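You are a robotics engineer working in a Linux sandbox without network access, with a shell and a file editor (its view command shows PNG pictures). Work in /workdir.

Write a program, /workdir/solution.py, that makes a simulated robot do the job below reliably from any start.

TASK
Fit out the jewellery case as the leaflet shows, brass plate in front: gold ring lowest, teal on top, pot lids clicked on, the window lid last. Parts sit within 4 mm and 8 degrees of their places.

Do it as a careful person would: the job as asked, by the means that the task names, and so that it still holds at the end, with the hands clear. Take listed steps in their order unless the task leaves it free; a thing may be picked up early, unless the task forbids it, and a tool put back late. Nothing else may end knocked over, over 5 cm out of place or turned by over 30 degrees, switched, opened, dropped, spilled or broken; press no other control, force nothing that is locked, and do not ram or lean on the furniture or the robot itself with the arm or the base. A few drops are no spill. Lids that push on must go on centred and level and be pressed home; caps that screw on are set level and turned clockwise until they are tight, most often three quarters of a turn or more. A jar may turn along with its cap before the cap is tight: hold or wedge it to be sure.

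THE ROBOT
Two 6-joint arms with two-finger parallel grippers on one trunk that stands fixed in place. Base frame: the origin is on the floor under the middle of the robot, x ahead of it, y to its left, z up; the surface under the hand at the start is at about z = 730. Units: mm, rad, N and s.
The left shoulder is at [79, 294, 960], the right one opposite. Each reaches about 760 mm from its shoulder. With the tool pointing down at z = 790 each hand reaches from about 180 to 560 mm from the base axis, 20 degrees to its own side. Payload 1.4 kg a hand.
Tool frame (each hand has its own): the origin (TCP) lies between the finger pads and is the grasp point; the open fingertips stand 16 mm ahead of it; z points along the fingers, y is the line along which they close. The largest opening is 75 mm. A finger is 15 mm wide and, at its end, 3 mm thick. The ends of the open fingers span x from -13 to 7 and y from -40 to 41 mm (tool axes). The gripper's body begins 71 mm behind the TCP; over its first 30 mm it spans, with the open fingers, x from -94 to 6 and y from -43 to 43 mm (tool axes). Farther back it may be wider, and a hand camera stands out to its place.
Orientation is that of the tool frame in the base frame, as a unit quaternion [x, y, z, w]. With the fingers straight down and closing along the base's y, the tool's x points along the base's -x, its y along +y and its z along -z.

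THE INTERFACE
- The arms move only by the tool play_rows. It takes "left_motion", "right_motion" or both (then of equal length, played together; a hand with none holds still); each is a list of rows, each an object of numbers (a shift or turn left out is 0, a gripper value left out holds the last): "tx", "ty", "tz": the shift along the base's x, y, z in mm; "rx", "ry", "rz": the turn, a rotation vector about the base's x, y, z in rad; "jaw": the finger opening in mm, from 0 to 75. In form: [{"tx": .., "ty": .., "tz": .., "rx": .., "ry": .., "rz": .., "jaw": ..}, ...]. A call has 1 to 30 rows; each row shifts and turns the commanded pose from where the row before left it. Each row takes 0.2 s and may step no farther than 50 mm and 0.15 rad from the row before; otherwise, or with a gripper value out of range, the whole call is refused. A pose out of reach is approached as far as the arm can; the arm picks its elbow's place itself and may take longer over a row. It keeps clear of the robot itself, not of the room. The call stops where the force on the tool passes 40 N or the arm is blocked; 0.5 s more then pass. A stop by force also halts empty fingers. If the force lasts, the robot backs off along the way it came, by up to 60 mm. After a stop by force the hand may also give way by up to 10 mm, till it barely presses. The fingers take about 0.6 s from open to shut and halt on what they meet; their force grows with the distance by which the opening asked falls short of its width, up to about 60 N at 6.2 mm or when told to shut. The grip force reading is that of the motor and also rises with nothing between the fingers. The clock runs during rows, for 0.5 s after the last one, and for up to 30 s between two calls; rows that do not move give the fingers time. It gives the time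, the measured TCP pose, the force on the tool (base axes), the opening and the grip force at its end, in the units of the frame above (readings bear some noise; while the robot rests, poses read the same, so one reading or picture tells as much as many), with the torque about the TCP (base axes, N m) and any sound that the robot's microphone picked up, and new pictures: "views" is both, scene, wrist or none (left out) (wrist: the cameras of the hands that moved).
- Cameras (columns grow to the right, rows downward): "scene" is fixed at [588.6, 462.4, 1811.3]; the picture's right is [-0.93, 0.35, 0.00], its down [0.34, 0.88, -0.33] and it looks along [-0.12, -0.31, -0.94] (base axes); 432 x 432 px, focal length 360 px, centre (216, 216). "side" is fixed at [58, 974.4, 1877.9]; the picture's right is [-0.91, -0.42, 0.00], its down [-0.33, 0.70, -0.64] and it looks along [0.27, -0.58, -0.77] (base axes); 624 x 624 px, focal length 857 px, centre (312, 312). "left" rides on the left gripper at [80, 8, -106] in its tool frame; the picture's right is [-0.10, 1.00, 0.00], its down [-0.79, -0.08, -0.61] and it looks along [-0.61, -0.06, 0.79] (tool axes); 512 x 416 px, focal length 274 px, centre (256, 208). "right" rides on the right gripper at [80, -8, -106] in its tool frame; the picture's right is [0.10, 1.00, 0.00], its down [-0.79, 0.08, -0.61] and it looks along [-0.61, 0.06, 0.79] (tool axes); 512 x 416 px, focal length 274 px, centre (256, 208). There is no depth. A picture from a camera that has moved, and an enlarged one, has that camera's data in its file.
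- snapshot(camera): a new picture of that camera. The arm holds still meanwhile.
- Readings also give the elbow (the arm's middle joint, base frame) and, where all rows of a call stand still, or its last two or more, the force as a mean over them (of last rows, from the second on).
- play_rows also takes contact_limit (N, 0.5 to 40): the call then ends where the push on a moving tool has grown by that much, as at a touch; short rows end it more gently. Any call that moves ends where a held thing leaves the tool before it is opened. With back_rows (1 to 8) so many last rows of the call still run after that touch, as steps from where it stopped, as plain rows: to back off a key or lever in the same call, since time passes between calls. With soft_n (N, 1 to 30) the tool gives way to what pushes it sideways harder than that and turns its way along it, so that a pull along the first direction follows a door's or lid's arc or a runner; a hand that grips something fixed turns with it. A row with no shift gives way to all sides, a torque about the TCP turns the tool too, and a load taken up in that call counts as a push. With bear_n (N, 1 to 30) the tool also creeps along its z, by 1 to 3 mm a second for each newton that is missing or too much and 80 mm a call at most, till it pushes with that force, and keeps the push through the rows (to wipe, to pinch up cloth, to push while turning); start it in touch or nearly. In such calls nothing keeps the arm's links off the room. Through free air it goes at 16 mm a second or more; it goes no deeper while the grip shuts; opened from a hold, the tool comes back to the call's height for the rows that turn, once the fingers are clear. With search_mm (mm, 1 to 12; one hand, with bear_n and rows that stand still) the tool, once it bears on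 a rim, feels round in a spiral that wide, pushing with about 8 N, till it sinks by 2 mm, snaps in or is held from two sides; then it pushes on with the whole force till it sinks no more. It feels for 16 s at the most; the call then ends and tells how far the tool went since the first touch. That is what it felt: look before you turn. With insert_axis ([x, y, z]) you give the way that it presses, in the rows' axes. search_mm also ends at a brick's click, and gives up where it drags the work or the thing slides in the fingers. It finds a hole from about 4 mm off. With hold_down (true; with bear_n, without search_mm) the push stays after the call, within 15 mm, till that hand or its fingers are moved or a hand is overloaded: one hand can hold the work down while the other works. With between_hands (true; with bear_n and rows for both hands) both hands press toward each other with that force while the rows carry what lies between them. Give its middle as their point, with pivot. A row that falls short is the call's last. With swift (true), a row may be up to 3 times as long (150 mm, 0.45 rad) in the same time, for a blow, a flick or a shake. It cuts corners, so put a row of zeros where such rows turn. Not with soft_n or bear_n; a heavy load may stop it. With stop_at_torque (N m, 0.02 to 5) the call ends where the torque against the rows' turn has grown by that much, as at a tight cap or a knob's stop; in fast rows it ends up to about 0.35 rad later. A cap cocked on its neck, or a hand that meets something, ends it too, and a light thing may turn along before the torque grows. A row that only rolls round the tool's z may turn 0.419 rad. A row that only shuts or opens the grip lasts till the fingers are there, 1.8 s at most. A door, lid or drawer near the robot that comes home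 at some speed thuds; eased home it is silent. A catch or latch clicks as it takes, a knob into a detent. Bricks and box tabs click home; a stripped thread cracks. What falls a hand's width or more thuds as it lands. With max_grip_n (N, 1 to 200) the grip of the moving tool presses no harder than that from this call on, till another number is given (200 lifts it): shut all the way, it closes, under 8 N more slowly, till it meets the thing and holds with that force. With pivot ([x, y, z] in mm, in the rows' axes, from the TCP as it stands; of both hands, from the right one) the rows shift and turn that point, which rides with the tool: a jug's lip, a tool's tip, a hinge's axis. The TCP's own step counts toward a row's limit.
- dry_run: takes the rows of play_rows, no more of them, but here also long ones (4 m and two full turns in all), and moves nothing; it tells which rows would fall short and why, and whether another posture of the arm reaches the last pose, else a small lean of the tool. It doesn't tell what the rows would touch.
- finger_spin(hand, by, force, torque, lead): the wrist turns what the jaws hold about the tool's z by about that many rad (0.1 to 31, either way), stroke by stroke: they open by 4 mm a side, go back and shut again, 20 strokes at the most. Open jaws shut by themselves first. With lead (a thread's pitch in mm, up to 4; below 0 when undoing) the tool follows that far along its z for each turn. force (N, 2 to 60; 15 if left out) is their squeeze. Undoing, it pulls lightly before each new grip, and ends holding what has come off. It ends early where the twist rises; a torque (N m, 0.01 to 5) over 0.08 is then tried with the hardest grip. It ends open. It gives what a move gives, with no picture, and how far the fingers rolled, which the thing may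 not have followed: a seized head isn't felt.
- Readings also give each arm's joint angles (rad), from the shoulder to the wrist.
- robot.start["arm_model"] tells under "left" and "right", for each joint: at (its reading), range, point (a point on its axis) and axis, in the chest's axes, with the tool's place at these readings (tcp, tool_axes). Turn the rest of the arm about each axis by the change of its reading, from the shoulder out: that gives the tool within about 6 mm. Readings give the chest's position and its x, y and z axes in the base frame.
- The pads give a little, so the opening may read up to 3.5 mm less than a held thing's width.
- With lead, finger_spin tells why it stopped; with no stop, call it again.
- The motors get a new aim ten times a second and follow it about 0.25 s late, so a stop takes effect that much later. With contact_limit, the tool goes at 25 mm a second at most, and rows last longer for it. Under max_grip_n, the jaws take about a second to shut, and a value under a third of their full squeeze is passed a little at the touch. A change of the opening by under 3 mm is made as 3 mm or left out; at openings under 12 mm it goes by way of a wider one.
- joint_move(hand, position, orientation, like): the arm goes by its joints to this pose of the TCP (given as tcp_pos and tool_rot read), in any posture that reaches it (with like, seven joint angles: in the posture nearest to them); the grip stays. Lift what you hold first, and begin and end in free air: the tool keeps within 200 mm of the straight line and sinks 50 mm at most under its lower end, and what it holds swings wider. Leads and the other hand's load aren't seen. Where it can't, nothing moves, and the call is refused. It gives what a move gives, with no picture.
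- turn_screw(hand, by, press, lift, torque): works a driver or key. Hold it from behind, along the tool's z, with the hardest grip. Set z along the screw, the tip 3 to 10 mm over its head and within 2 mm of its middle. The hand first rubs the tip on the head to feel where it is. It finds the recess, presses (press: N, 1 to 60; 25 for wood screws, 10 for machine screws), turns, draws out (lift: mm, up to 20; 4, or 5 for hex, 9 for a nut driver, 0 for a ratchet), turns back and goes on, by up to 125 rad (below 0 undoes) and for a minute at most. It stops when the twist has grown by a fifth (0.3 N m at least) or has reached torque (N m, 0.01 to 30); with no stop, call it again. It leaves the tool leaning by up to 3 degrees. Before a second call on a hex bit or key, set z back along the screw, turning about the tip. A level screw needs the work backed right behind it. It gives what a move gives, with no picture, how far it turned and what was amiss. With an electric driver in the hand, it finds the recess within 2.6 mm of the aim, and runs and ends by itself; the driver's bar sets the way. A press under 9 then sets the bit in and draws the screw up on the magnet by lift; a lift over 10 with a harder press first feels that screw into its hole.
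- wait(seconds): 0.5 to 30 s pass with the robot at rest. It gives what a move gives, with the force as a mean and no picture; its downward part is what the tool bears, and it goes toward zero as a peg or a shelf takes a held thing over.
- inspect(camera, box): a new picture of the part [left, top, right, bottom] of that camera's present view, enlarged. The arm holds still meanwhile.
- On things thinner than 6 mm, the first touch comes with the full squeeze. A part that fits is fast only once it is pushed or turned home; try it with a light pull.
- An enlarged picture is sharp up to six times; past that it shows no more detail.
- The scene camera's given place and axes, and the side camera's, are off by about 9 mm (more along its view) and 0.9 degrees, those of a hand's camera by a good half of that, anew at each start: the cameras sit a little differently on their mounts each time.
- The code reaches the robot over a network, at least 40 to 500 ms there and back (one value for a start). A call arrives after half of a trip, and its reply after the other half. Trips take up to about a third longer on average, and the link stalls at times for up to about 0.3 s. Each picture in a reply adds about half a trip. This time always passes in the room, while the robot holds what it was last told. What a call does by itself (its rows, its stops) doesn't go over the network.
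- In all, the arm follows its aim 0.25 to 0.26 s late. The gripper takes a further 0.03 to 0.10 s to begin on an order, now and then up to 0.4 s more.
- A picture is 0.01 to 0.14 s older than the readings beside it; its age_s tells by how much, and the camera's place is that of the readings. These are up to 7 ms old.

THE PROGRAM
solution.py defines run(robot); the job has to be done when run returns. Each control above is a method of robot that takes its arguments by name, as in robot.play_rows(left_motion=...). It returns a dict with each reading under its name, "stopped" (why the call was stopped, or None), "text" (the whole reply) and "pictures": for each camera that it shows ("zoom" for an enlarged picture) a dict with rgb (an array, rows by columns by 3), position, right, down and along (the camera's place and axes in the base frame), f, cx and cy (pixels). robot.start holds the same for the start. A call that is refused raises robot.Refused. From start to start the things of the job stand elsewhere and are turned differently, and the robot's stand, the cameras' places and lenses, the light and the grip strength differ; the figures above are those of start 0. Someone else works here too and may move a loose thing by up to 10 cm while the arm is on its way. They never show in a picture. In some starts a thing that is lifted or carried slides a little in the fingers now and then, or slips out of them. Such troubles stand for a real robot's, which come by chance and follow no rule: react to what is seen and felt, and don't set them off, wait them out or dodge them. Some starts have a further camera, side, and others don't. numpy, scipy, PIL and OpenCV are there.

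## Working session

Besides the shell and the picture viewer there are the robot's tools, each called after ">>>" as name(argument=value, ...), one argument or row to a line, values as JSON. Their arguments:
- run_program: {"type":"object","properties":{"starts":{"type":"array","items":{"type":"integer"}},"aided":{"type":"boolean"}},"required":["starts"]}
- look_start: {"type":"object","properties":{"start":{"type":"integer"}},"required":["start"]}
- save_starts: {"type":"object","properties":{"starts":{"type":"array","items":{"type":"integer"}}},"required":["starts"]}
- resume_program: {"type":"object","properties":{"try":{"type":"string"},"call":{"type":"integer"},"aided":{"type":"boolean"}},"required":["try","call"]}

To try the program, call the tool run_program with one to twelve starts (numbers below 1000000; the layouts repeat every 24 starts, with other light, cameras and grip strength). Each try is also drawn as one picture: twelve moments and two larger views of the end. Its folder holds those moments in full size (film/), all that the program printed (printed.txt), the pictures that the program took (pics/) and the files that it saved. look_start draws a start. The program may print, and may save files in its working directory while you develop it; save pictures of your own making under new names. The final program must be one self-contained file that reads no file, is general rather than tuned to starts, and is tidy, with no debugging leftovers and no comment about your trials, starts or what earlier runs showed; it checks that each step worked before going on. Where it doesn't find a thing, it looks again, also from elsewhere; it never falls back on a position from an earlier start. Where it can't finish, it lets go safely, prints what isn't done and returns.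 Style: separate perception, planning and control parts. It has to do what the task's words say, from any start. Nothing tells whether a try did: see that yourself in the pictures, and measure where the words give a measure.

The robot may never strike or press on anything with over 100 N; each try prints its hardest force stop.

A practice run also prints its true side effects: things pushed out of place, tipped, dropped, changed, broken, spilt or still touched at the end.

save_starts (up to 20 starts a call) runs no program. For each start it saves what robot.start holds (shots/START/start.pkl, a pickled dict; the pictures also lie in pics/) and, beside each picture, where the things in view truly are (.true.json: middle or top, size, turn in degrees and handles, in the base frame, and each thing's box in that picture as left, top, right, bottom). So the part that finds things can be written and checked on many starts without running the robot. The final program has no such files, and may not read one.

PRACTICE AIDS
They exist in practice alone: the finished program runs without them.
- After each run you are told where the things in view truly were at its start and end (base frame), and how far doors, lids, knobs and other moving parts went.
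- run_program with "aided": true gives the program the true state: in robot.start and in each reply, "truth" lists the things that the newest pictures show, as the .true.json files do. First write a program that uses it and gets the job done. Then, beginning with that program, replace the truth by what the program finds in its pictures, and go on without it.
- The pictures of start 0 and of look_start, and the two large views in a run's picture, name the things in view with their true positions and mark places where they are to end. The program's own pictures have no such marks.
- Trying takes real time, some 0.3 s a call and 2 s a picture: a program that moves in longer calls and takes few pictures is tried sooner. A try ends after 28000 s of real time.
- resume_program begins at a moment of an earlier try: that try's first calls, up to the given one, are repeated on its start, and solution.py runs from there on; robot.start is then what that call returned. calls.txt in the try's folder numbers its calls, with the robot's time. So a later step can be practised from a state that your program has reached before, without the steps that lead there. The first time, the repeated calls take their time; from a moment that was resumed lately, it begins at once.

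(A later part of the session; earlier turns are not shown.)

```bash
cd /workdir; cat src/70_job.py | head -420
```

```text
# ============================================================================ the job

# The scores from which a fit counts where little or some else could be mistaken for the part.
FAINT, SURE = 0.3, 0.42

# The share of the allowed error within which a part is left alone.
GOOD = 0.72

# A part is lined up this far over a gate.
HEADROOM = 3.2


class Job:
    """Looks, picks, places and checks, one part after the other."""

    def __init__(self, robot):
        self.hands = [Hand(robot, side) for side in ('left', 'right')]
        self.hands[1].partner, self.hands[0].partner = self.hands
        self.scene = Scene(standing(400, 130, MAT))
        self.busy, self.helper, self.done = set(self.hands), None, []

    # ------------------------------------------------------------------ moving about

    def travel(self, hand, goal, **options):
        """Take a hand, and the part that it holds, to a tool pose; the other hand gets out of the way first."""
        for other in self.busy - {hand}:
            self.park(other)
        self.busy.add(hand)
        hand.travel(route(hand, goal, self.scene, hand.cargo), **options)

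    def park(self, hand):
        side = np.sign(hand.kinematics.base[1])
        hand.travel(route(hand, shift([250, side * 560, 1000]) @ tool_axes(side * 0.9, 0.1), self.scene))
        self.busy.discard(hand)
        self.helper = None

    def look_from(self, hand, q, jaw=75):
        self.travel(hand, hand.kinematics.pose(q), jaw=jaw, look=True)
        return hand.view()

    def nearest_hand(self, point):
        return min(self.hands, key=lambda hand: norm(point - hand.kinematics.base))

    # ------------------------------------------------------------------ finding things

    def sight_case(self, hand, guess, reach, swing):
        """Add what the hand's camera sees of the empty case and of the fingers to the calibration."""
        view = hand.view()
        fingers, case = find_fingers(view, hand), find_case(view, guess, reach, swing)
        log('  sight', hand.side, round(fingers.support * 100), round(case.support * 100), case.count, difference(case.pose, self.scene.case)[:3]) #dev
        if fingers.support > 0.5:
            hand.calibration.finger_sightings.append(sighting_of(hand, view, fingers, [0.3] * 3 + [0.002] * 3))
        if case.support < 0.5 or case.count < 150:
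            return False
        hand.calibration.case_sightings.append(sighting_of(hand, view, case, [0.4] * 3 + [0.0015] * 3))
        self.scene.case = calibrate([each.calibration for each in self.hands], case.pose if reach > 100 else self.scene.case)
        self.scene.table = self.scene.case.copy()
        return True

    def calibrate(self, hand, spots, reach):
        """Find the case by looking at some spots, then learn the arm's errors from views of it."""
        known = []
        for spot in spots:
            q, _ = lookout(hand, self.scene, spot + grid(span(reach / 2, reach / 2), span(reach, reach), [30]), known, MAT + 170)
            if q is not None:
                known.append(self.look_from(hand, q))
                if self.sight_case(hand, standing(*spot, yaw_of(self.scene.case)), reach + 30, 0.2):
                    break
        else:
            raise Trouble('the case was not found')
        for count, q in enumerate(calibration_tour(hand, self.scene, 6)):
            self.look_from(hand, q, jaw=(55, 35, 75)[count % 3])
            self.sight_case(hand, self.scene.case, 30 if count < 2 else 15, 0.1 * (count < 2))
        if len(hand.calibration.case_sightings) < 4:
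            raise Trouble(f'the {hand.side} camera did not see the case often enough')

    def scan(self, hand, spots, views, enough, most):
        """Take further views of some spots for as long as they add enough."""
        for _ in range(most):
            q, gain = lookout(hand, self.scene, spots, views)
            log('  scan', hand.side, round(gain * 100)) #dev
            if gain < enough:
                break
            views.append(self.look_from(hand, q, jaw=0))

    def scan_table(self, hand, views, enough):
        spots = apply(self.table_area[0], grid(*(span(half, 45) for half in self.table_area[1]), [15]))
        mine = [self.nearest_hand(spot) is hand and not self.scene.within_case(shift(spot)) for spot in spots]
        self.scan(hand, spots[mine], views, enough, 5)

    @property
    def table_area(self):
        return self.scene.table @ shift([-40, -30, 0]), (230, 450)

    def survey(self):
        """Calibrate both arms and find every part."""
        scene, views = self.scene, []
        for hand in self.hands:
            if hand is self.hands[0]:
                self.calibrate(hand, [np.array([500, y, MAT]) for y in (130, 130, 280, 0, -150)], 150)
            else:
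                self.calibrate(hand, [scene.case[:3, 3]] * 3, 40)
            self.scan_table(hand, views, 0.05)
        model = Scene(scene.case)
        model.add_rack(np.eye(4))
        rack = model.loaded_rack()
        large, small = [rack, scene.parts[-1]], scene.parts[3:-1]
        for swing in (0.1, 0.5, np.pi):
            large = find_parts(views, scene, large, self.table_area, swing)
            if rack.pose is not None and scene.rack is None:
                scene.add_rack(rack.pose)
            small = find_parts(views, scene, small, self.table_area)
            if not large + small:
                keep('survey', views, scene.bodies()) #dev
                return order_by_reach(self.hands, scene)
            for hand in self.hands[::-1]:
                self.scan_table(hand, views, 0.008)
        raise Trouble('not found: ' + ', '.join(part.name for part in large + small))

    def search(self, hand, part):
        """Find a part, or the rack with it, that is not where it was: first round there, then all over the table."""
        thing = self.scene.loaded_rack() if part.racked else part
        scene = self.scene.without_rack() if part.racked else self.scene
        last, views = thing.pose, [hand.view()]
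        spots = apply(surroundings(last)[0], grid(span(120, 40), span(120, 40), [15]))
        for each in [None] * 3 + self.hands:
            if each:
                self.scan_table(each, views, 0.03)
            else:
                self.scan(hand, spots, views, 0.01, 1)
            if not find_parts(views, scene, [thing], self.table_area if each else surroundings(last)):
                keep('found ' + part.name, views[-3:], [thing.body]) #dev
                return self.scene.move_rack(thing.pose) if part.racked else None
            thing.pose = last
        raise Trouble(f'the {part.name} was not found again')

    def spot(self, view, part, reach, swing=0.2, enough=SURE):
        """Look for a loose part near where it was last seen; tells whether it is there."""
        if part.racked:
            score, fit = locate(view, self.scene.loaded_rack(), self.scene.rack.pose, reach, [], swing / 3, GLARE)
            log('  rack', round(score * 100), fit.count, difference(fit.pose, self.scene.rack.pose) * [1, 1, 1, 57, 57, 57]) #dev
            if score > enough:
                self.scene.move_rack(fit.pose)
            return score > enough
        score, fit = locate(view, part, part.pose, reach, self.scene.bodies(but=part), swing, GLARE)
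        log('  spot', part.name, round(score * 100), fit.count, difference(fit.pose, part.pose) * [1, 1, 1, 57, 57, 57]) #dev
        if score > enough:
            part.pose = nearest_twin(part.kind, fit.pose, part.pose)
        return score > enough

    def spot_neighbours(self, view, part, offset):
        """Bring the things near a part up to date; they were thought to be off by about the same offset, or have been moved."""
        scene = self.scene
        for other in scene.parts:
            near = other is not part and not other.inside and other.kind.radius < 50 and norm(other.pose[:2, 3] - part.pose[:2, 3]) < 200
            if near and view.sees(apply(shift(offset) @ other.pose, other.shape.core), scene.bodies(but=other), 10).mean() > 0.8:
                last = other.pose
                if not self.spot(view, other, 8 + norm(offset)) and find_parts([view], scene, [other], surroundings(last)):
                    other.pose = last

    def sure_case(self, views, others, but, reach):
        """The case's pose in some views; where they show too little of it, the last one."""
        fit = fit_case(views, self.scene, others, but, reach)
        log('  case', round(fit.support * 100), fit.count, difference(fit.pose, self.scene.case) * [1, 1, 1, 1e3, 1e3, 1e3]) #dev
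        if fit.count < 80:
            return self.scene.case
        if fit.support < 0.35:
            keep('lost case', views, [Body(CASE, fit.pose)]) #dev
            raise CaseLost('the case is not where it was')
        return fit.pose

    def search_case(self):
        """Find the case again with a free hand's camera."""
        scene, known = self.scene, []
        spots = apply(scene.case, grid(span(120, 60), span(150, 75), [40]))
        for hand in [hand for hand in self.hands if not hand.grasp] * 2:
            q, _ = lookout(hand, scene, spots, known, MAT + 170)
            if q is not None:
                known.append(self.look_from(hand, q))
                fit = find_case(known[-1], scene.case, 110, 0.4, scene.filled_case())
                log('  search case', round(fit.support * 100), fit.count, difference(fit.pose, scene.case)) #dev
                if fit.support > 0.45 and fit.count > 150:
                    scene.move_case(standing(*fit.pose[:2, 3], scene.table[2, 3], np.arctan2(fit.pose[1, 0], fit.pose[0, 0])))
                    return

    def call_helper(self, hand, part):
        """Have the other hand's camera watch the held part, if it can get there."""
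        helper = hand.partner
        q = watch_post(helper, hand, self.scene, part, shift(Z * part.kind.gates[0].height) @ nearest_twin(part.kind, destination(self.scene, part), part.pose))
        log('  helper', None if q is None else (helper.kinematics.pose(q) @ helper.calibration.mount)[:3, 3] - part.pose[:3, 3]) #dev
        if q is not None:
            self.busy.add(helper)
            helper.travel(route(helper, helper.kinematics.pose(q), self.scene), jaw=75)
            self.helper = helper

    def watch_load(self, hand, views, part, slide):
        """Bring the grip up to date; tells how far the part has slid in it."""
        guess = hand.pose @ inverse(hand.grasp.pose)
        score, fit = fit_load(views, part, hand.pose, guess, self.scene.bodies(but=part), slide)
        step = difference(inverse(hand.pose) @ fit.pose, inverse(hand.grasp.pose))
        log('  load', round(score * 100), fit.count, step * [1, 1, 1, 1e3, 1e3, 1e3], 'gap', hand.gap) #dev
        part.pose = fit.pose if score > FAINT else guess
        hand.grasp = hand.grasp._replace(pose=inverse(part.pose) @ hand.pose)
        return max(norm(step[:3]), 40 * norm(step[3:]))

    def watch(self, hand, part, slide=3):
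        """Look at the held part and at the place where it is going."""
        scene, part.pose = self.scene, hand.pose @ inverse(hand.grasp.pose)
        views = [hand.view(), hand.closeup(apply(hand.pose, [12, 0, 22]))] if part.kind.radius < 50 else [hand.view()]
        scene.move_case(self.sure_case(views, [part.body], part, 12 if slide > 3 else 3))
        if self.helper:
            view = self.helper.closeup(apply(part.pose, 10 * Z), 2 * part.kind.radius + 110)
            view.hands.append(hand.body)
            view.move(scene.case @ inverse(self.sure_case([view], [part.body], part, 12)))
            view.hands[1] = hand.body
            views.append(view)
        slid = self.watch_load(hand, views, part, slide)
        if part.kind is POT_LID and slide > 3 and brings_pot(views[1:], part, scene):
            raise PotLifted(f'the {part.name} does not come off its pot')
        for other in part.onto:
            fit = refine(views[1:], other.shape, other.pose, belief([0.7, 0.7, 0.4, 0.01, 0.01, 0.02]), scene.bodies(but=other), reaches=(6, 4, 3))
            log('  onto', round(fit.support * 100), fit.count, difference(fit.pose, other.pose) * [1, 1, 1, 1e3, 1e3, 1e3]) #dev
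            other.pose = fit.pose
        keep('watch ' + part.name, views, scene.bodies()) #dev
        return slid

    # ------------------------------------------------------------------ taking and placing

    def approach(self, part, aside):
        """Bring the best hand over a part and make sure where that is; gives the move to be made."""
        for _ in range(6):
            move = plan_move(self.hands, self.scene, part, aside=aside)
            if not move:
                return None
            log(' plan', part.name, describe(move, part, self.scene)) #dev
            hand, before = move.hand, part.pose
            self.travel(hand, hover_over(part.pose @ move.start @ move.grasp.pose), jaw=75, look=True)
            if part.inside:
                return move
            if self.spot(hand.view(), part, 22):
                self.spot_neighbours(hand.view(), part, part.pose[:3, 3] - before[:3, 3])
                keep('hover ' + part.name, [hand.view()], self.scene.bodies()) #dev
            else:
                keep('gone ' + part.name, [hand.view()], self.scene.bodies()) #dev
                self.search(hand, part)
                continue
            step = difference(part.pose, before)
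            if norm(step[:3]) < 5 and norm(step[3:]) < 0.07:
                return move
        raise Trouble(f'the {part.name} does not stay in one place')

    def pick(self, part, move):
        """Come down on a part, grip it and lift it."""
        hand, width = move.hand, move.grasp.width
        tool = part.pose @ move.start @ move.grasp.pose
        rise = apply(part.pose, part.shape.hull)[:, 2].max() + 4 - apply(tool, Gripper.TIP * Z)[2]
        part.failures.append((hand.side, tool))
        hand.set_jaw(move.opening)
        hand.go(straight(hand.pose, shift(Z * rise) @ tool), speed=14)
        if part.inside:
            self.scene.move_case(self.sure_case([hand.view()], [part.body], part, 6))
        else:
            view = hand.view() if part.kind.radius > 50 else hand.closeup(apply(tool, 10 * Z))
            found = self.spot(view, part, 4, 0.05, FAINT)
            keep('pick ' + part.name, [view], [part.body]) #dev
            if not found:
                raise Trouble(f'the {part.name} is not under the hand')
        tool = part.pose @ move.start @ move.grasp.pose
        leeway = np.clip((move.opening - width) / 8, 0.6, 1.3)
        tolerance = [leeway, leeway, 1.5, 0.015, 0.015, 0.015]
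        hand.trim(shift(Z * rise) @ tool, Gripper.TIP * Z, tolerance)
        if hand.sink(tool, Gripper.TIP * Z, tolerance, min(6, rise / 2.4)) > 4.2:
            raise Trouble(f'the fingers did not get down beside the {part.name}')
        hand.set_jaw(0, max_grip_n=part.kind.squeeze)
        log('  gap', hand.gap, 'of', width, hand.reply[hand.side + '_gripper_force']) #dev
        if not width - 4.8 < hand.gap < width + 2.5:
            raise Trouble(f'the fingers did not close on the {part.name}')
        hand.grasp, hand.load, part.inside, part.racked = move.grasp, part, False, False
        part.failures.pop()
        hand.rise()

    def let_go(self, hand, opening, pose):
        """Open the fingers on a part that will come to rest at a pose, and draw the hand up."""
        part, hand.grasp, hand.load = hand.load, None, None
        part.pose, part.inside = pose, self.scene.within_case(pose)
        hand.relax()
        hand.set_jaw(opening)
        hand.rise()

    def carry(self, part, move, aside):
        """Bring a held part over the end of its move; if it has slid on the way, the move is planned anew."""
        hand = move.hand
        for _ in range(4):
            release = move.release if move.halt else destination(self.scene, part) @ move.release
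            self.travel(hand, hover_over(release @ hand.grasp.pose, hand.cargo), look=True)
            if not hand.holding:
                raise Trouble(f'the {part.name} has left the fingers')
            part.pose = hand.pose @ inverse(hand.grasp.pose)
            if part.kind.watched and not move.halt and not self.helper:
                self.call_helper(hand, part)
            slid = self.watch_load(hand, [hand.view()], part, 8) if move.halt else self.watch(hand, part, 8)
            if slid < (4 if part.kind.radius < 50 else 8):
                break
            move = plan_move(self.hands, self.scene, part, hand, aside) or move
            log(' replan', part.name, describe(move, part, self.scene)) #dev
        return move

    def put_down(self, part, move):
        """Set a held part down at a halt."""
        hand = move.hand
        tool = move.release @ hand.grasp.pose
        hand.go(straight(hand.pose, shift(Z * 12) @ tool), speed=14)
        hand.sink(shift(-12 * Z) @ tool, np.zeros(3), [1.5, 1.5, 1, 0.02, 0.02, 0.03])
        pose = hand.pose @ inverse(hand.grasp.pose)
        self.let_go(hand, move.parting, pose if tilt_of(pose) > 0.7 else standing(*pose[:2, 3], lowest(part.shape, pose), yaw_of(pose)))

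    def pose_over(self, part, release, height, aim=(0, 0)):
        """The pose at a height over a part's release pose, shifted by an aim along and across its place."""
        goal = nearest_twin(part.kind, destination(self.scene, part) @ release, part.pose)
        return shift((self.scene.case @ part.place)[:3, :3] @ np.r_[aim, height]) @ goal

    def line_up(self, hand, part, pose):
        """Bring a held part to a pose close by."""
        tool = pose @ hand.grasp.pose
        log('  line up', hand.miss(tool, hand.foot) * [1, 1, 1, 1e3, 1e3, 1e3]) #dev
        if norm(hand.miss(tool, hand.foot)[:3]) > 4:
            hand.go(straight(hand.pose, tool), speed=8, free=False)
        hand.trim(tool, hand.foot, part.kind.tolerance, 3)

    def thread(self, hand, part, release, gate, aim):
        """Line a held part up finely and swing it into a narrow gate; tells whether it seems to be in."""
        for _ in range(5):
            pose, weights = entry(hand, part.kind, self.pose_over(part, release, gate.height, aim), gate)
            if hand.poise(pose @ hand.grasp.pose, hand.foot, weights, part.kind.tolerance, HEADROOM + gate.dip):
                break
            self.watch(hand, part)
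        depth = np.clip(gate.height - gate.dip, 1.5, 4)
        short = hand.swing(hand.foot, pose[2, 3] - depth)
        log('  swung %.1f of %.1f' % (depth - short, depth), weights @ hand.miss(pose @ hand.grasp.pose, hand.foot), hand.force[2]) #dev
        return short < depth + 0.5

    def work_past(self, hand, part, release, gate, below):
        """Lower a held part through a gate to a height below it, lining it up anew for as long as it catches."""
        kind, catches = part.kind, []
        for count in range(7):
            aim = clear_aim(part, gate) + likeliest_aim(kind.play[:2], catches)
            if gate.play:
                entered = self.thread(hand, part, release, gate, aim)
            else:
                entered = True
                if count:
                    self.line_up(hand, part, self.pose_over(part, release, gate.height + HEADROOM + 2, aim))
                    self.watch(hand, part)
                self.line_up(hand, part, self.pose_over(part, release, gate.height + HEADROOM, aim))
            if entered and not hand.snapped:
                hand.sink(self.pose_over(part, release, below, aim) @ hand.grasp.pose, hand.foot, kind.tolerance, kind.stride)
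            if hand.snapped:
                return
            self.watch(hand, part)
            heights = apply(part.pose, kind.feet)[:, 2] - self.pose_over(part, release, 0)[2, 3]
            log('  GATE', part.name, round(gate.height), 'try', count, 'to %.1f: %.1f %.1f' % (below, heights.mean(), heights.max()), difference(part.pose, self.pose_over(part, release, 0)) * [1, 1, 1, 1e3, 1e3, 1e3]) #dev
            if heights.mean() < max(below, 0) + 3.2 and (not gate.play or heights.max() < gate.height - 0.7):
                return
            miss = part.pose[:3, 3] - self.pose_over(part, release, 0, clear_aim(part, gate))[:3, 3]
            catches.append((miss @ (self.scene.case @ part.place)[:3, :3])[:2])
            if np.sum(norm(catches, axis=1) > 5) == 2:
                break
        part.failures.append((hand.side, self.pose_over(part, release, 0) @ hand.grasp.pose))
        raise Trouble(f'the {part.name} does not go in')

    def insert(self, part, move):
        """Lower a held part to its place, gate by gate, and let go of it there."""
        hand, kind = move.hand, part.kind
        floor = lowest(part.shape, move.release)
        gates = [gate._replace(height=gate.height - floor) for gate in kind.gates if gate.height > floor] + [Gate(0)] * (not kind.snug)
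        stops = [gate.height + gate.dip + HEADROOM for gate in gates] + [-1]
        pose = self.pose_over(part, move.release, stops[0] + 1, clear_aim(part, gates[0]))
        self.line_up(hand, part, entry(hand, kind, pose, gates[0])[0] if gates[0].play else pose)
        self.watch(hand, part)
        for gate, below in zip(gates, stops[1:]):
            self.work_past(hand, part, move.release, gate, below)
        self.let_go(hand, move.parting, nearest_twin(kind, destination(self.scene, part), part.pose))

    def click_on(self, part):
        """Press a pot lid with shut fingers, harder and harder, unless it has snapped on; tells whether it has."""
        for _ in range(2):
            if self.hands[0].snapped:
                break
            hand, tool = plan_press(self.hands, self.scene, part)
            self.travel(hand, hover_over(tool), jaw=0, look=True)
            tool = inverse(part.pose) @ tool
            self.scene.move_case(self.sure_case([hand.view()], [], None, 12))
            tool = part.pose @ tool
            hand.go(straight(hand.pose, shift(9 * Z) @ tool), speed=14)
            hand.trim(shift(8 * Z) @ tool, Gripper.TIP * Z, [1.5, 1.5, 3, 0.05, 0.05, 0.1], 3)
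            hand.sink(shift(-2 * Z) @ tool, Gripper.TIP * Z, [1.5, 1.5, 1, 0.05, 0.05, 0.1], 6)
            for _ in range(4):
                if not hand.snapped:
                    hand.press(5.5)
                    log('  pressed', hand.side, round(np.arccos(-tool[2, 2]) / DEG), hand.miss(tool, Gripper.TIP * Z)[:3], hand.force) #dev
            hand.rise()
        return self.hands[0].snapped

    # ------------------------------------------------------------------ checking

    def good_view(self, part, known=()):
        """A hand whose camera has been brought to where it shows a part well."""
        spots = apply(part.pose, part.shape.core[:6])
        for hand in self.busy if not known else ():
            if sight((hand.pose @ hand.calibration.mount)[None], spots)[0].mean() > 0.85 and hand.gap > 70:
                return hand
        options = [(hand, *lookout(hand, self.scene, spots, known)) for hand in self.hands]
        hand, q, _ = max(options, key=lambda option: option[2] * (1 + 0.5 * (option[0] in self.busy)))
        if q is None:
            raise Trouble(f'no camera can be brought to look at the {part.name}')
        self.look_from(hand, q)
        return hand
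```

```bash
cd /workdir; tail -n +421 src/70_job.py; cat src/40_survey.py
```

```text
    def examine(self, part):
        """Look where a part has come to rest in the case, twice if it seems amiss; gives its error as a share of what is allowed."""
        scene, closeups = self.scene, []
        for _ in range(2):
            hand, before = self.good_view(part, closeups), scene.case
            views = [hand.view(), hand.closeup(apply(part.pose, 15 * Z), max(135, 2.4 * part.kind.radius))]
            scene.move_case(self.sure_case(views, [part.body], part, 8))
            for view in closeups:
                view.move(scene.case @ inverse(before))
            closeups.append(views[1])
            score, fit = fit_seated(closeups, part, scene.bodies(but=part))
            goal = nearest_twin(part.kind, scene.case @ part.place, fit.pose)
            step = difference(fit.pose, goal)
            error = max(norm([*step[:2], max(step[2], 0)]) / 4, norm(step[3:]) / (8 * DEG))
            log(' examine', part.name, hand.side, round(score * 100), fit.count, step * [1, 1, 1, 57, 57, 57]) #dev
            keep('examine ' + part.name, views, scene.bodies(but=part) + [Body(part.shape, fit.pose)]) #dev
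            if score > SURE and error < GOOD:
                break
        part.pose = fit.pose
        return error if score > FAINT else np.inf

    # ------------------------------------------------------------------ step by step

    def move_part(self, part, aside=False):
        """Make one move with a part: to its place or to a halt."""
        holder = next((hand for hand in self.hands if hand.grasp), None)
        if holder:
            part, aside = holder.load, aside or holder.load is not part
            move = plan_move(self.hands, self.scene, part, holder, aside)
        else:
            move = self.approach(part, aside)
        if not move:
            blocker = None if aside or holder else find_blocker(self.hands, self.scene, part)
            if not blocker:
                raise Trouble(f'no arm can take the {part.name} to its place')
            return self.move_part(blocker, aside=True)
        if not holder:
            self.pick(part, move)
        move = self.carry(part, move, aside)
        (self.put_down if move.halt else self.insert)(part, move)

    def put_pot_back(self, hand):
        """Put a pot that hangs on the held lid back into its seat."""
        parts, lid, pot = self.scene.parts, hand.load, hand.load.onto[0]
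        both = Part(pot.name, LIDDED_POT, pot.colour, pot.place)
        both.pose = lid.pose @ inverse(LIDDED)
        hand.load, hand.grasp = both, hand.grasp._replace(pose=LIDDED @ hand.grasp.pose)
        self.scene.parts = [part for part in parts if part not in (lid, pot)] + [both]
        try:
            self.fit_in(both)
        finally:
            self.scene.parts = parts
            pot.pose, lid.pose, lid.inside = both.pose, both.pose @ LIDDED, True

    def recover(self, trouble):
        """After a step that went wrong: draw the hands up, and look for what has been lost."""
        for hand in self.busy - {self.helper}:
            lost = hand.load if hand.grasp and not hand.holding else None
            if lost:
                lost.pose, hand.grasp, hand.load = hand.pose @ inverse(hand.grasp.pose), None, None
            elif not hand.grasp and hand.gap < 70:
                hand.set_jaw(hand.gap + 10)
            hand.rise()
            if lost:
                log('LOST', lost.name, lost.pose[:3, 3]) #dev
                self.search(hand, lost)
        if isinstance(trouble, CaseLost):
            self.search_case()
        if isinstance(trouble, PotLifted):
            self.put_pot_back(next(hand for hand in self.hands if hand.grasp))

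    def may_stay(self, part, repairs):
        """Whether a part in the case sits well, or well enough if it has been put right before or cannot be."""
        error = self.examine(part)
        if error < GOOD or self.hands[0].snapped or (part.kind is POT_LID and is_plugged(self.scene, part)):
            return True
        return error < 1.1 and (repairs > 1 or not plan_move(self.hands, self.scene, part))

    def fit_in(self, part):
        """Bring a part to its place and see that it is there, trying again where something goes wrong."""
        for hand in self.hands:
            hand.snapped = False
        repairs, trouble = 0, None
        for _ in range(12):
            try:
                if trouble:
                    self.recover(trouble)
                    trouble = None
                if part.inside:
                    if self.may_stay(part, repairs) and (part.kind is not POT_LID or self.click_on(part)):
                        return
                    repairs += 1
                self.move_part(part)
            except Trouble as caught:
                log('TROUBLE', caught) #dev
                trouble = caught
        raise Trouble(f'the {part.name} could not be brought to its place ({trouble or "it does not sit right"})')

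    def review(self, parts):
        """Look at some parts in the case again, and put right those that have been disturbed."""
        for part in parts:
            try:
                disturbed = self.examine(part) > 1.1
            except Trouble:
                disturbed = True
            if disturbed:
                self.fit_in(part)

    def do(self):
        parts = self.scene.parts
        if self.scene.rack is None: #dev
            self.survey()
        for part in parts:
            if part.inside: continue #dev
            checkpoint(self, part) #dev
            if part.kind is WINDOW_LID:
                top_ring = [other for other in parts if other.kind is RING][-1]
                self.review([other for other in parts if other.kind in (PILLOW, ROLL)] + [top_ring])
            self.fit_in(part)
            if part.kind is ROLL:
                self.review(part.onto)
            self.done.append(part)

    def withdraw(self):
        """Set down whatever is still held, and take the hands away from the table."""
        for hand in self.hands:
            with contextlib.suppress(Trouble):
                if hand.holding:
                    hand.rise()
                    self.move_part(hand.load, aside=True)
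            with contextlib.suppress(Trouble):
                if hand.grasp:
                    hand.sink(shift(-200 * Z) @ hand.pose, hand.foot, [2, 2, 1, 0.05, 0.05, 0.05], 7)
                    self.let_go(hand, release_opening(hand.grasp.width), hand.pose @ inverse(hand.grasp.pose))
        for hand in list(self.busy):
            with contextlib.suppress(Trouble):
                self.park(hand)


def run(robot):
    job = Job(robot)
    try:
        job.do()
    except (Trouble, robot.Refused) as trouble:
        print(f'Stopped: {trouble}.')
        print('Not done: ' + ', '.join(part.name for part in job.scene.parts if part not in job.done) + '.')
    job.withdraw()

def find_fingers(view, hand):
    """The fit of the open fingers in the hand's own picture."""
    shape, tool = Gripper(hand.gap).edges(), hand.pose
    bare = View(hand.picture, view.camera)
    offsets = grid(span(9, 1), span(9, 1), span(12, 3)) @ view.camera[:3, :3].T
    scores = bare.match(bare.outline(shape, tool), offsets, 1.5)
    prior = belief([5, 5, 5, 0.008, 0.008, 0.008])
    return refine([bare], shape, shift(offsets[scores.argmax()]) @ tool, prior, expected=tool)


def find_case(view, guess, reach, swing, shape=CASE):
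    """The fit of the case near a guess, in a picture whose camera may be some degrees off."""
    tile = min(reach, 60)
    poses = [shift([x, y, 0]) @ guess @ turn(Z * yaw)
             for x, y in grid(*[span(reach, 2 * tile)] * 2) for yaw in span(swing, 0.05)]
    found = sweep([view], shape, poses, grid(span(tile, 3), span(tile, 3), [0]), 3, keep=6)
    prior = belief([40, 40, 25, 0.1, 0.1, 0.1])
    fits = [refine([view], shape, pose, prior, reaches=(12, 9, 6, 4, 3, 2.5)) for _, pose in found]
    return max(fits, key=lambda fit: fit.support * fit.count / (fit.count + 60))



# Glare can wash a colour out, so it counts for little where a part is expected anyway.
GLARE = 0.3


def appraise(view, part, fit, others, doubt):
    """How surely a fitted pose is that of the part, from 0 to 1: by its edges, less a doubt if the colour is wrong."""
    core = apply(fit.pose, part.shape.core)
    seen = view.sees(core, others, border=1)
    if seen.sum() < 5:
        return 0.0
    colour = view.likeness(part.colour, core[seen]).mean()
    return fit.support * fit.count / (fit.count + 8) * (1 - doubt * max(0.0, 1 - colour / 0.7))


def locate(view, part, guess, reach, others, swing=0.0, doubt=1.0):
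    """The best fit of a part that rests within so many mm and rad of a guess, and its score."""
    scale, size = view.scale(guess[:3, 3]), part.kind.radius
    step = max(1.5 / scale, reach / 14)
    centre = apply(guess, part.shape.core.mean(0))
    poses = [turn(Z * yaw, centre) @ guess for yaw in span(swing * (not part.kind.round or tilt_of(guess) > 0.15), 2.5 * step / size)]
    prior = belief([10, 10, 4, part.kind.wobble, part.kind.wobble, 0.15])
    fits = settle([view], part.shape, poses, grid(span(reach, step), span(reach, step), span(4, 4)), step, prior, others)
    return max(((appraise(view, part, fit, others, doubt), fit) for fit in fits), key=lambda item: item[0])


def surroundings(pose):
    """The area of the table, as a pose and half sizes, into which a thing may have been moved."""
    return standing(*pose[:2, 3], MAT, np.arctan2(pose[1, 0], pose[0, 0])), (120, 120)


def view_worth(views, points, others):
    """How well each view shows each group of points."""
    return np.array([view.sees(points.reshape(-1, 3), others).reshape(points.shape[:2]).mean(1) ** 3 * view.scale(points.mean(1))
                     for view in views])


def hunches(views, part, area, swing, others):
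    """Poses, best first, at which edges and colour suggest a part in an area (pose, half sizes) of the table."""
    kind, (middle, halves) = part.kind, area
    tile, step = np.clip(kind.radius, 40, 100), np.clip(kind.radius / 15, 2, 4)
    spots = apply(middle, grid(span(halves[0] + tile / 2, tile), span(halves[1] + tile / 2, tile), [0]))
    worth = view_worth(views, spots[:, None] + grid(span(tile / 2, tile / 2), span(tile / 2, tile / 2), [15]), others)
    yaws = span(swing, min(2.5 * step / kind.radius, 0.6))
    attitudes = np.array([standing(0, 0, 0, yaw_of(middle) + yaw) @ rest for rest in kind.rests for yaw in yaws
                          if tilt_of(rest) > 0.1 or abs(yaw) <= np.pi / len(kind.twins)])
    cores = apply(attitudes, part.shape.core[:24])
    coarse, fine = (grid(span(tile / 2, each), span(tile / 2, each), [0]) for each in (min(10, kind.radius / 3), step))
    found = []
    for spot, worths in zip(spots, worth.T):
        for view in [views[k] for k in np.argsort(-worths)[:2] if worths[k] > 0.2]:
            if view.likeness(part.colour, spot + coarse + cores[0, :4, None]).max() < 0.5:
                continue
            colours = view.likeness(part.colour, spot + cores[:, None] + coarse[:, None]).mean(2).max(1)
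            for k in np.flatnonzero(colours > max(0.4, 0.8 * colours.max())):
                outline = view.outline(part.shape, shift(spot) @ attitudes[k], spacing=5.0)
                scores = (view.match(outline, fine, max(1, round(step * view.scale(spot)))) / (len(outline.points) + 12)
                          * np.minimum(view.likeness(part.colour, spot + cores[k] + fine[:, None]).mean(1) / 0.7, 1))
                found.append((scores.max(), shift(spot + fine[scores.argmax()]) @ attitudes[k]))
    return [pose for score, pose in sorted(found, key=lambda item: -item[0]) if score > 0.1]


def overlap(part, pose, bodies):
    """The share of a part at a pose that would be inside other bodies."""
    core = apply(pose, part.shape.core)
    return max([np.mean(body.distance(core, 2) < 0.5) for body in bodies], default=0)


def candidates(views, part, area, swing, others, count):
    """Scores and poses of the likeliest finds of a part, each tested in the views that show it best."""
    tried, found = [], []
    for pose in hunches(views, part, area, swing, others):
        rivals = [other for other in tried if norm(apply(other, part.shape.core.mean(0)) - apply(pose, part.shape.core.mean(0))) < 20]
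        if len(tried) >= count or len(rivals) >= len(part.kind.rests) or any(abs(tilt_of(other) - tilt_of(pose)) < 0.5 for other in rivals):
            continue
        tried.append(pose)
        worths = view_worth(views, apply(pose, part.shape.core[None, :30]), others)[:, 0]
        best = [k for k in np.argsort(-worths)[:3] if worths[k] > max(0.2, 0.4 * worths.max())]
        results = [locate(views[k], part, pose, 10, others, 3 / part.kind.radius) for k in best]
        if results:
            scores = np.array([score for score, _ in results])
            found.append(((scores.max() + scores.mean()) / 2, results[(scores * worths[best] ** 0.3).argmax()][1].pose))
    return found


def find_parts(views, scene, parts, area, swing=np.pi):
    """Give those of the parts a pose that the views show in an area of the table; returns the others."""
    for part in parts:
        part.pose = None
    others, finds = [Body(CASE, scene.case)], []
    for _, alike in itertools.groupby(parts, lambda part: (part.kind, part.colour)):
        alike = list(alike)
        finds += [(score, pose, alike) for score, pose in candidates(views, alike[0], area, swing, others, 2 + 2 * len(alike) * len(alike[0].kind.rests))]
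    for score, pose, alike in sorted(finds, key=lambda item: -item[0]):
        if alike: log('  find', alike[0].name, round(score * 100), pose[:3, 3], round(tilt_of(pose) / DEG)) #dev
        if alike and score > 0.42 and overlap(alike[0], pose, scene.bodies()) < 0.2 and not scene.within_case(pose):
            alike.pop(0).pose = pose
    return [part for part in parts if part.pose is None]


def fit_case(views, scene, others=(), but=None, reach=12):
    """The fit of the case with its contents, within so many mm of where it was last seen."""
    shape, prior = scene.filled_case(but), belief([8, 8, 6, 0.015, 0.015, 0.03])
    poses = [scene.case @ turn(Z * yaw) for yaw in span(reach / 400, 0.03)]
    fits = settle(views[:1], shape, poses, grid(span(reach, 1.5), span(reach, 1.5), span(min(reach, 6), 3)), 1.5, prior, others, keep=2)
    best = max(fits, key=lambda fit: fit.support)
    return refine(views, shape, best.pose, prior, others, reaches=(3.5, 2.5)) if len(views) > 1 else best


def fit_seated(views, part, others):
    """The fit of a part in the case, at its last pose or else aside of it or higher up, and its score."""
    lean = 0.03 if part.kind.round else 0.1
    prior, results = belief([6, 6, 3, lean, lean, 0.1]), []
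    for reach, heights, step in ((4, [0, 3], 1.0), (14, np.arange(0, 37, 3), 1.5)):
        poses = [part.pose @ turn(Z * yaw) for yaw in span(0.02 * reach * (not part.kind.round), 2.5 * step / part.kind.radius)]
        fits = settle(views, part.shape, poses, grid(span(reach, step), span(reach, step), heights), step, prior, others)
        results += [(max(appraise(view, part, fit, others, GLARE) for view in views), fit) for fit in fits]
        if max(score for score, _ in results) > 0.5:
            break
    return max(results, key=lambda item: item[0])


def brings_pot(views, lid, scene):
    """Whether the pot of a lifted lid hangs on it rather than stands in the case."""
    pot, prior = lid.onto[0], belief([1.5, 1.5, 3, 0.05, 0.05, 0.1])
    stands, hangs = (refine(views, pot.shape, pose, prior, scene.bodies(but=pot), reaches=(6, 4, 3)).support
                     for pose in (pot.pose, lid.pose @ inverse(LIDDED)))
    return hangs > stands + 0.1


def fit_load(views, part, tool, guess, others, slide):
    """The fit of a held part that may have slid by some mm between the pads, and its score."""
    poses = [turn(tool[:3, 1] * angle, tool[:3, 3]) @ guess for angle in span(slide / 35, 2.0 / part.kind.radius)]
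    prior = belief([2.5, 0.5, 2.5, 0.015, 0.06, 0.02], tool)
    fits = [refine(views, part.shape, guess, prior, others, reaches=(6, 4, 3, 2.5))]
    fits += settle(views, part.shape, poses, grid(span(slide, 1), [0], span(slide, 1)) @ tool[:3, :3].T, 1, prior, others, keep=2)
    best = int(np.argmax([fit.support + 0.02 * (fit is fits[0]) for fit in fits]))
    return max(appraise(view, part, fits[best], others, GLARE) for view in views), fits[best]
```

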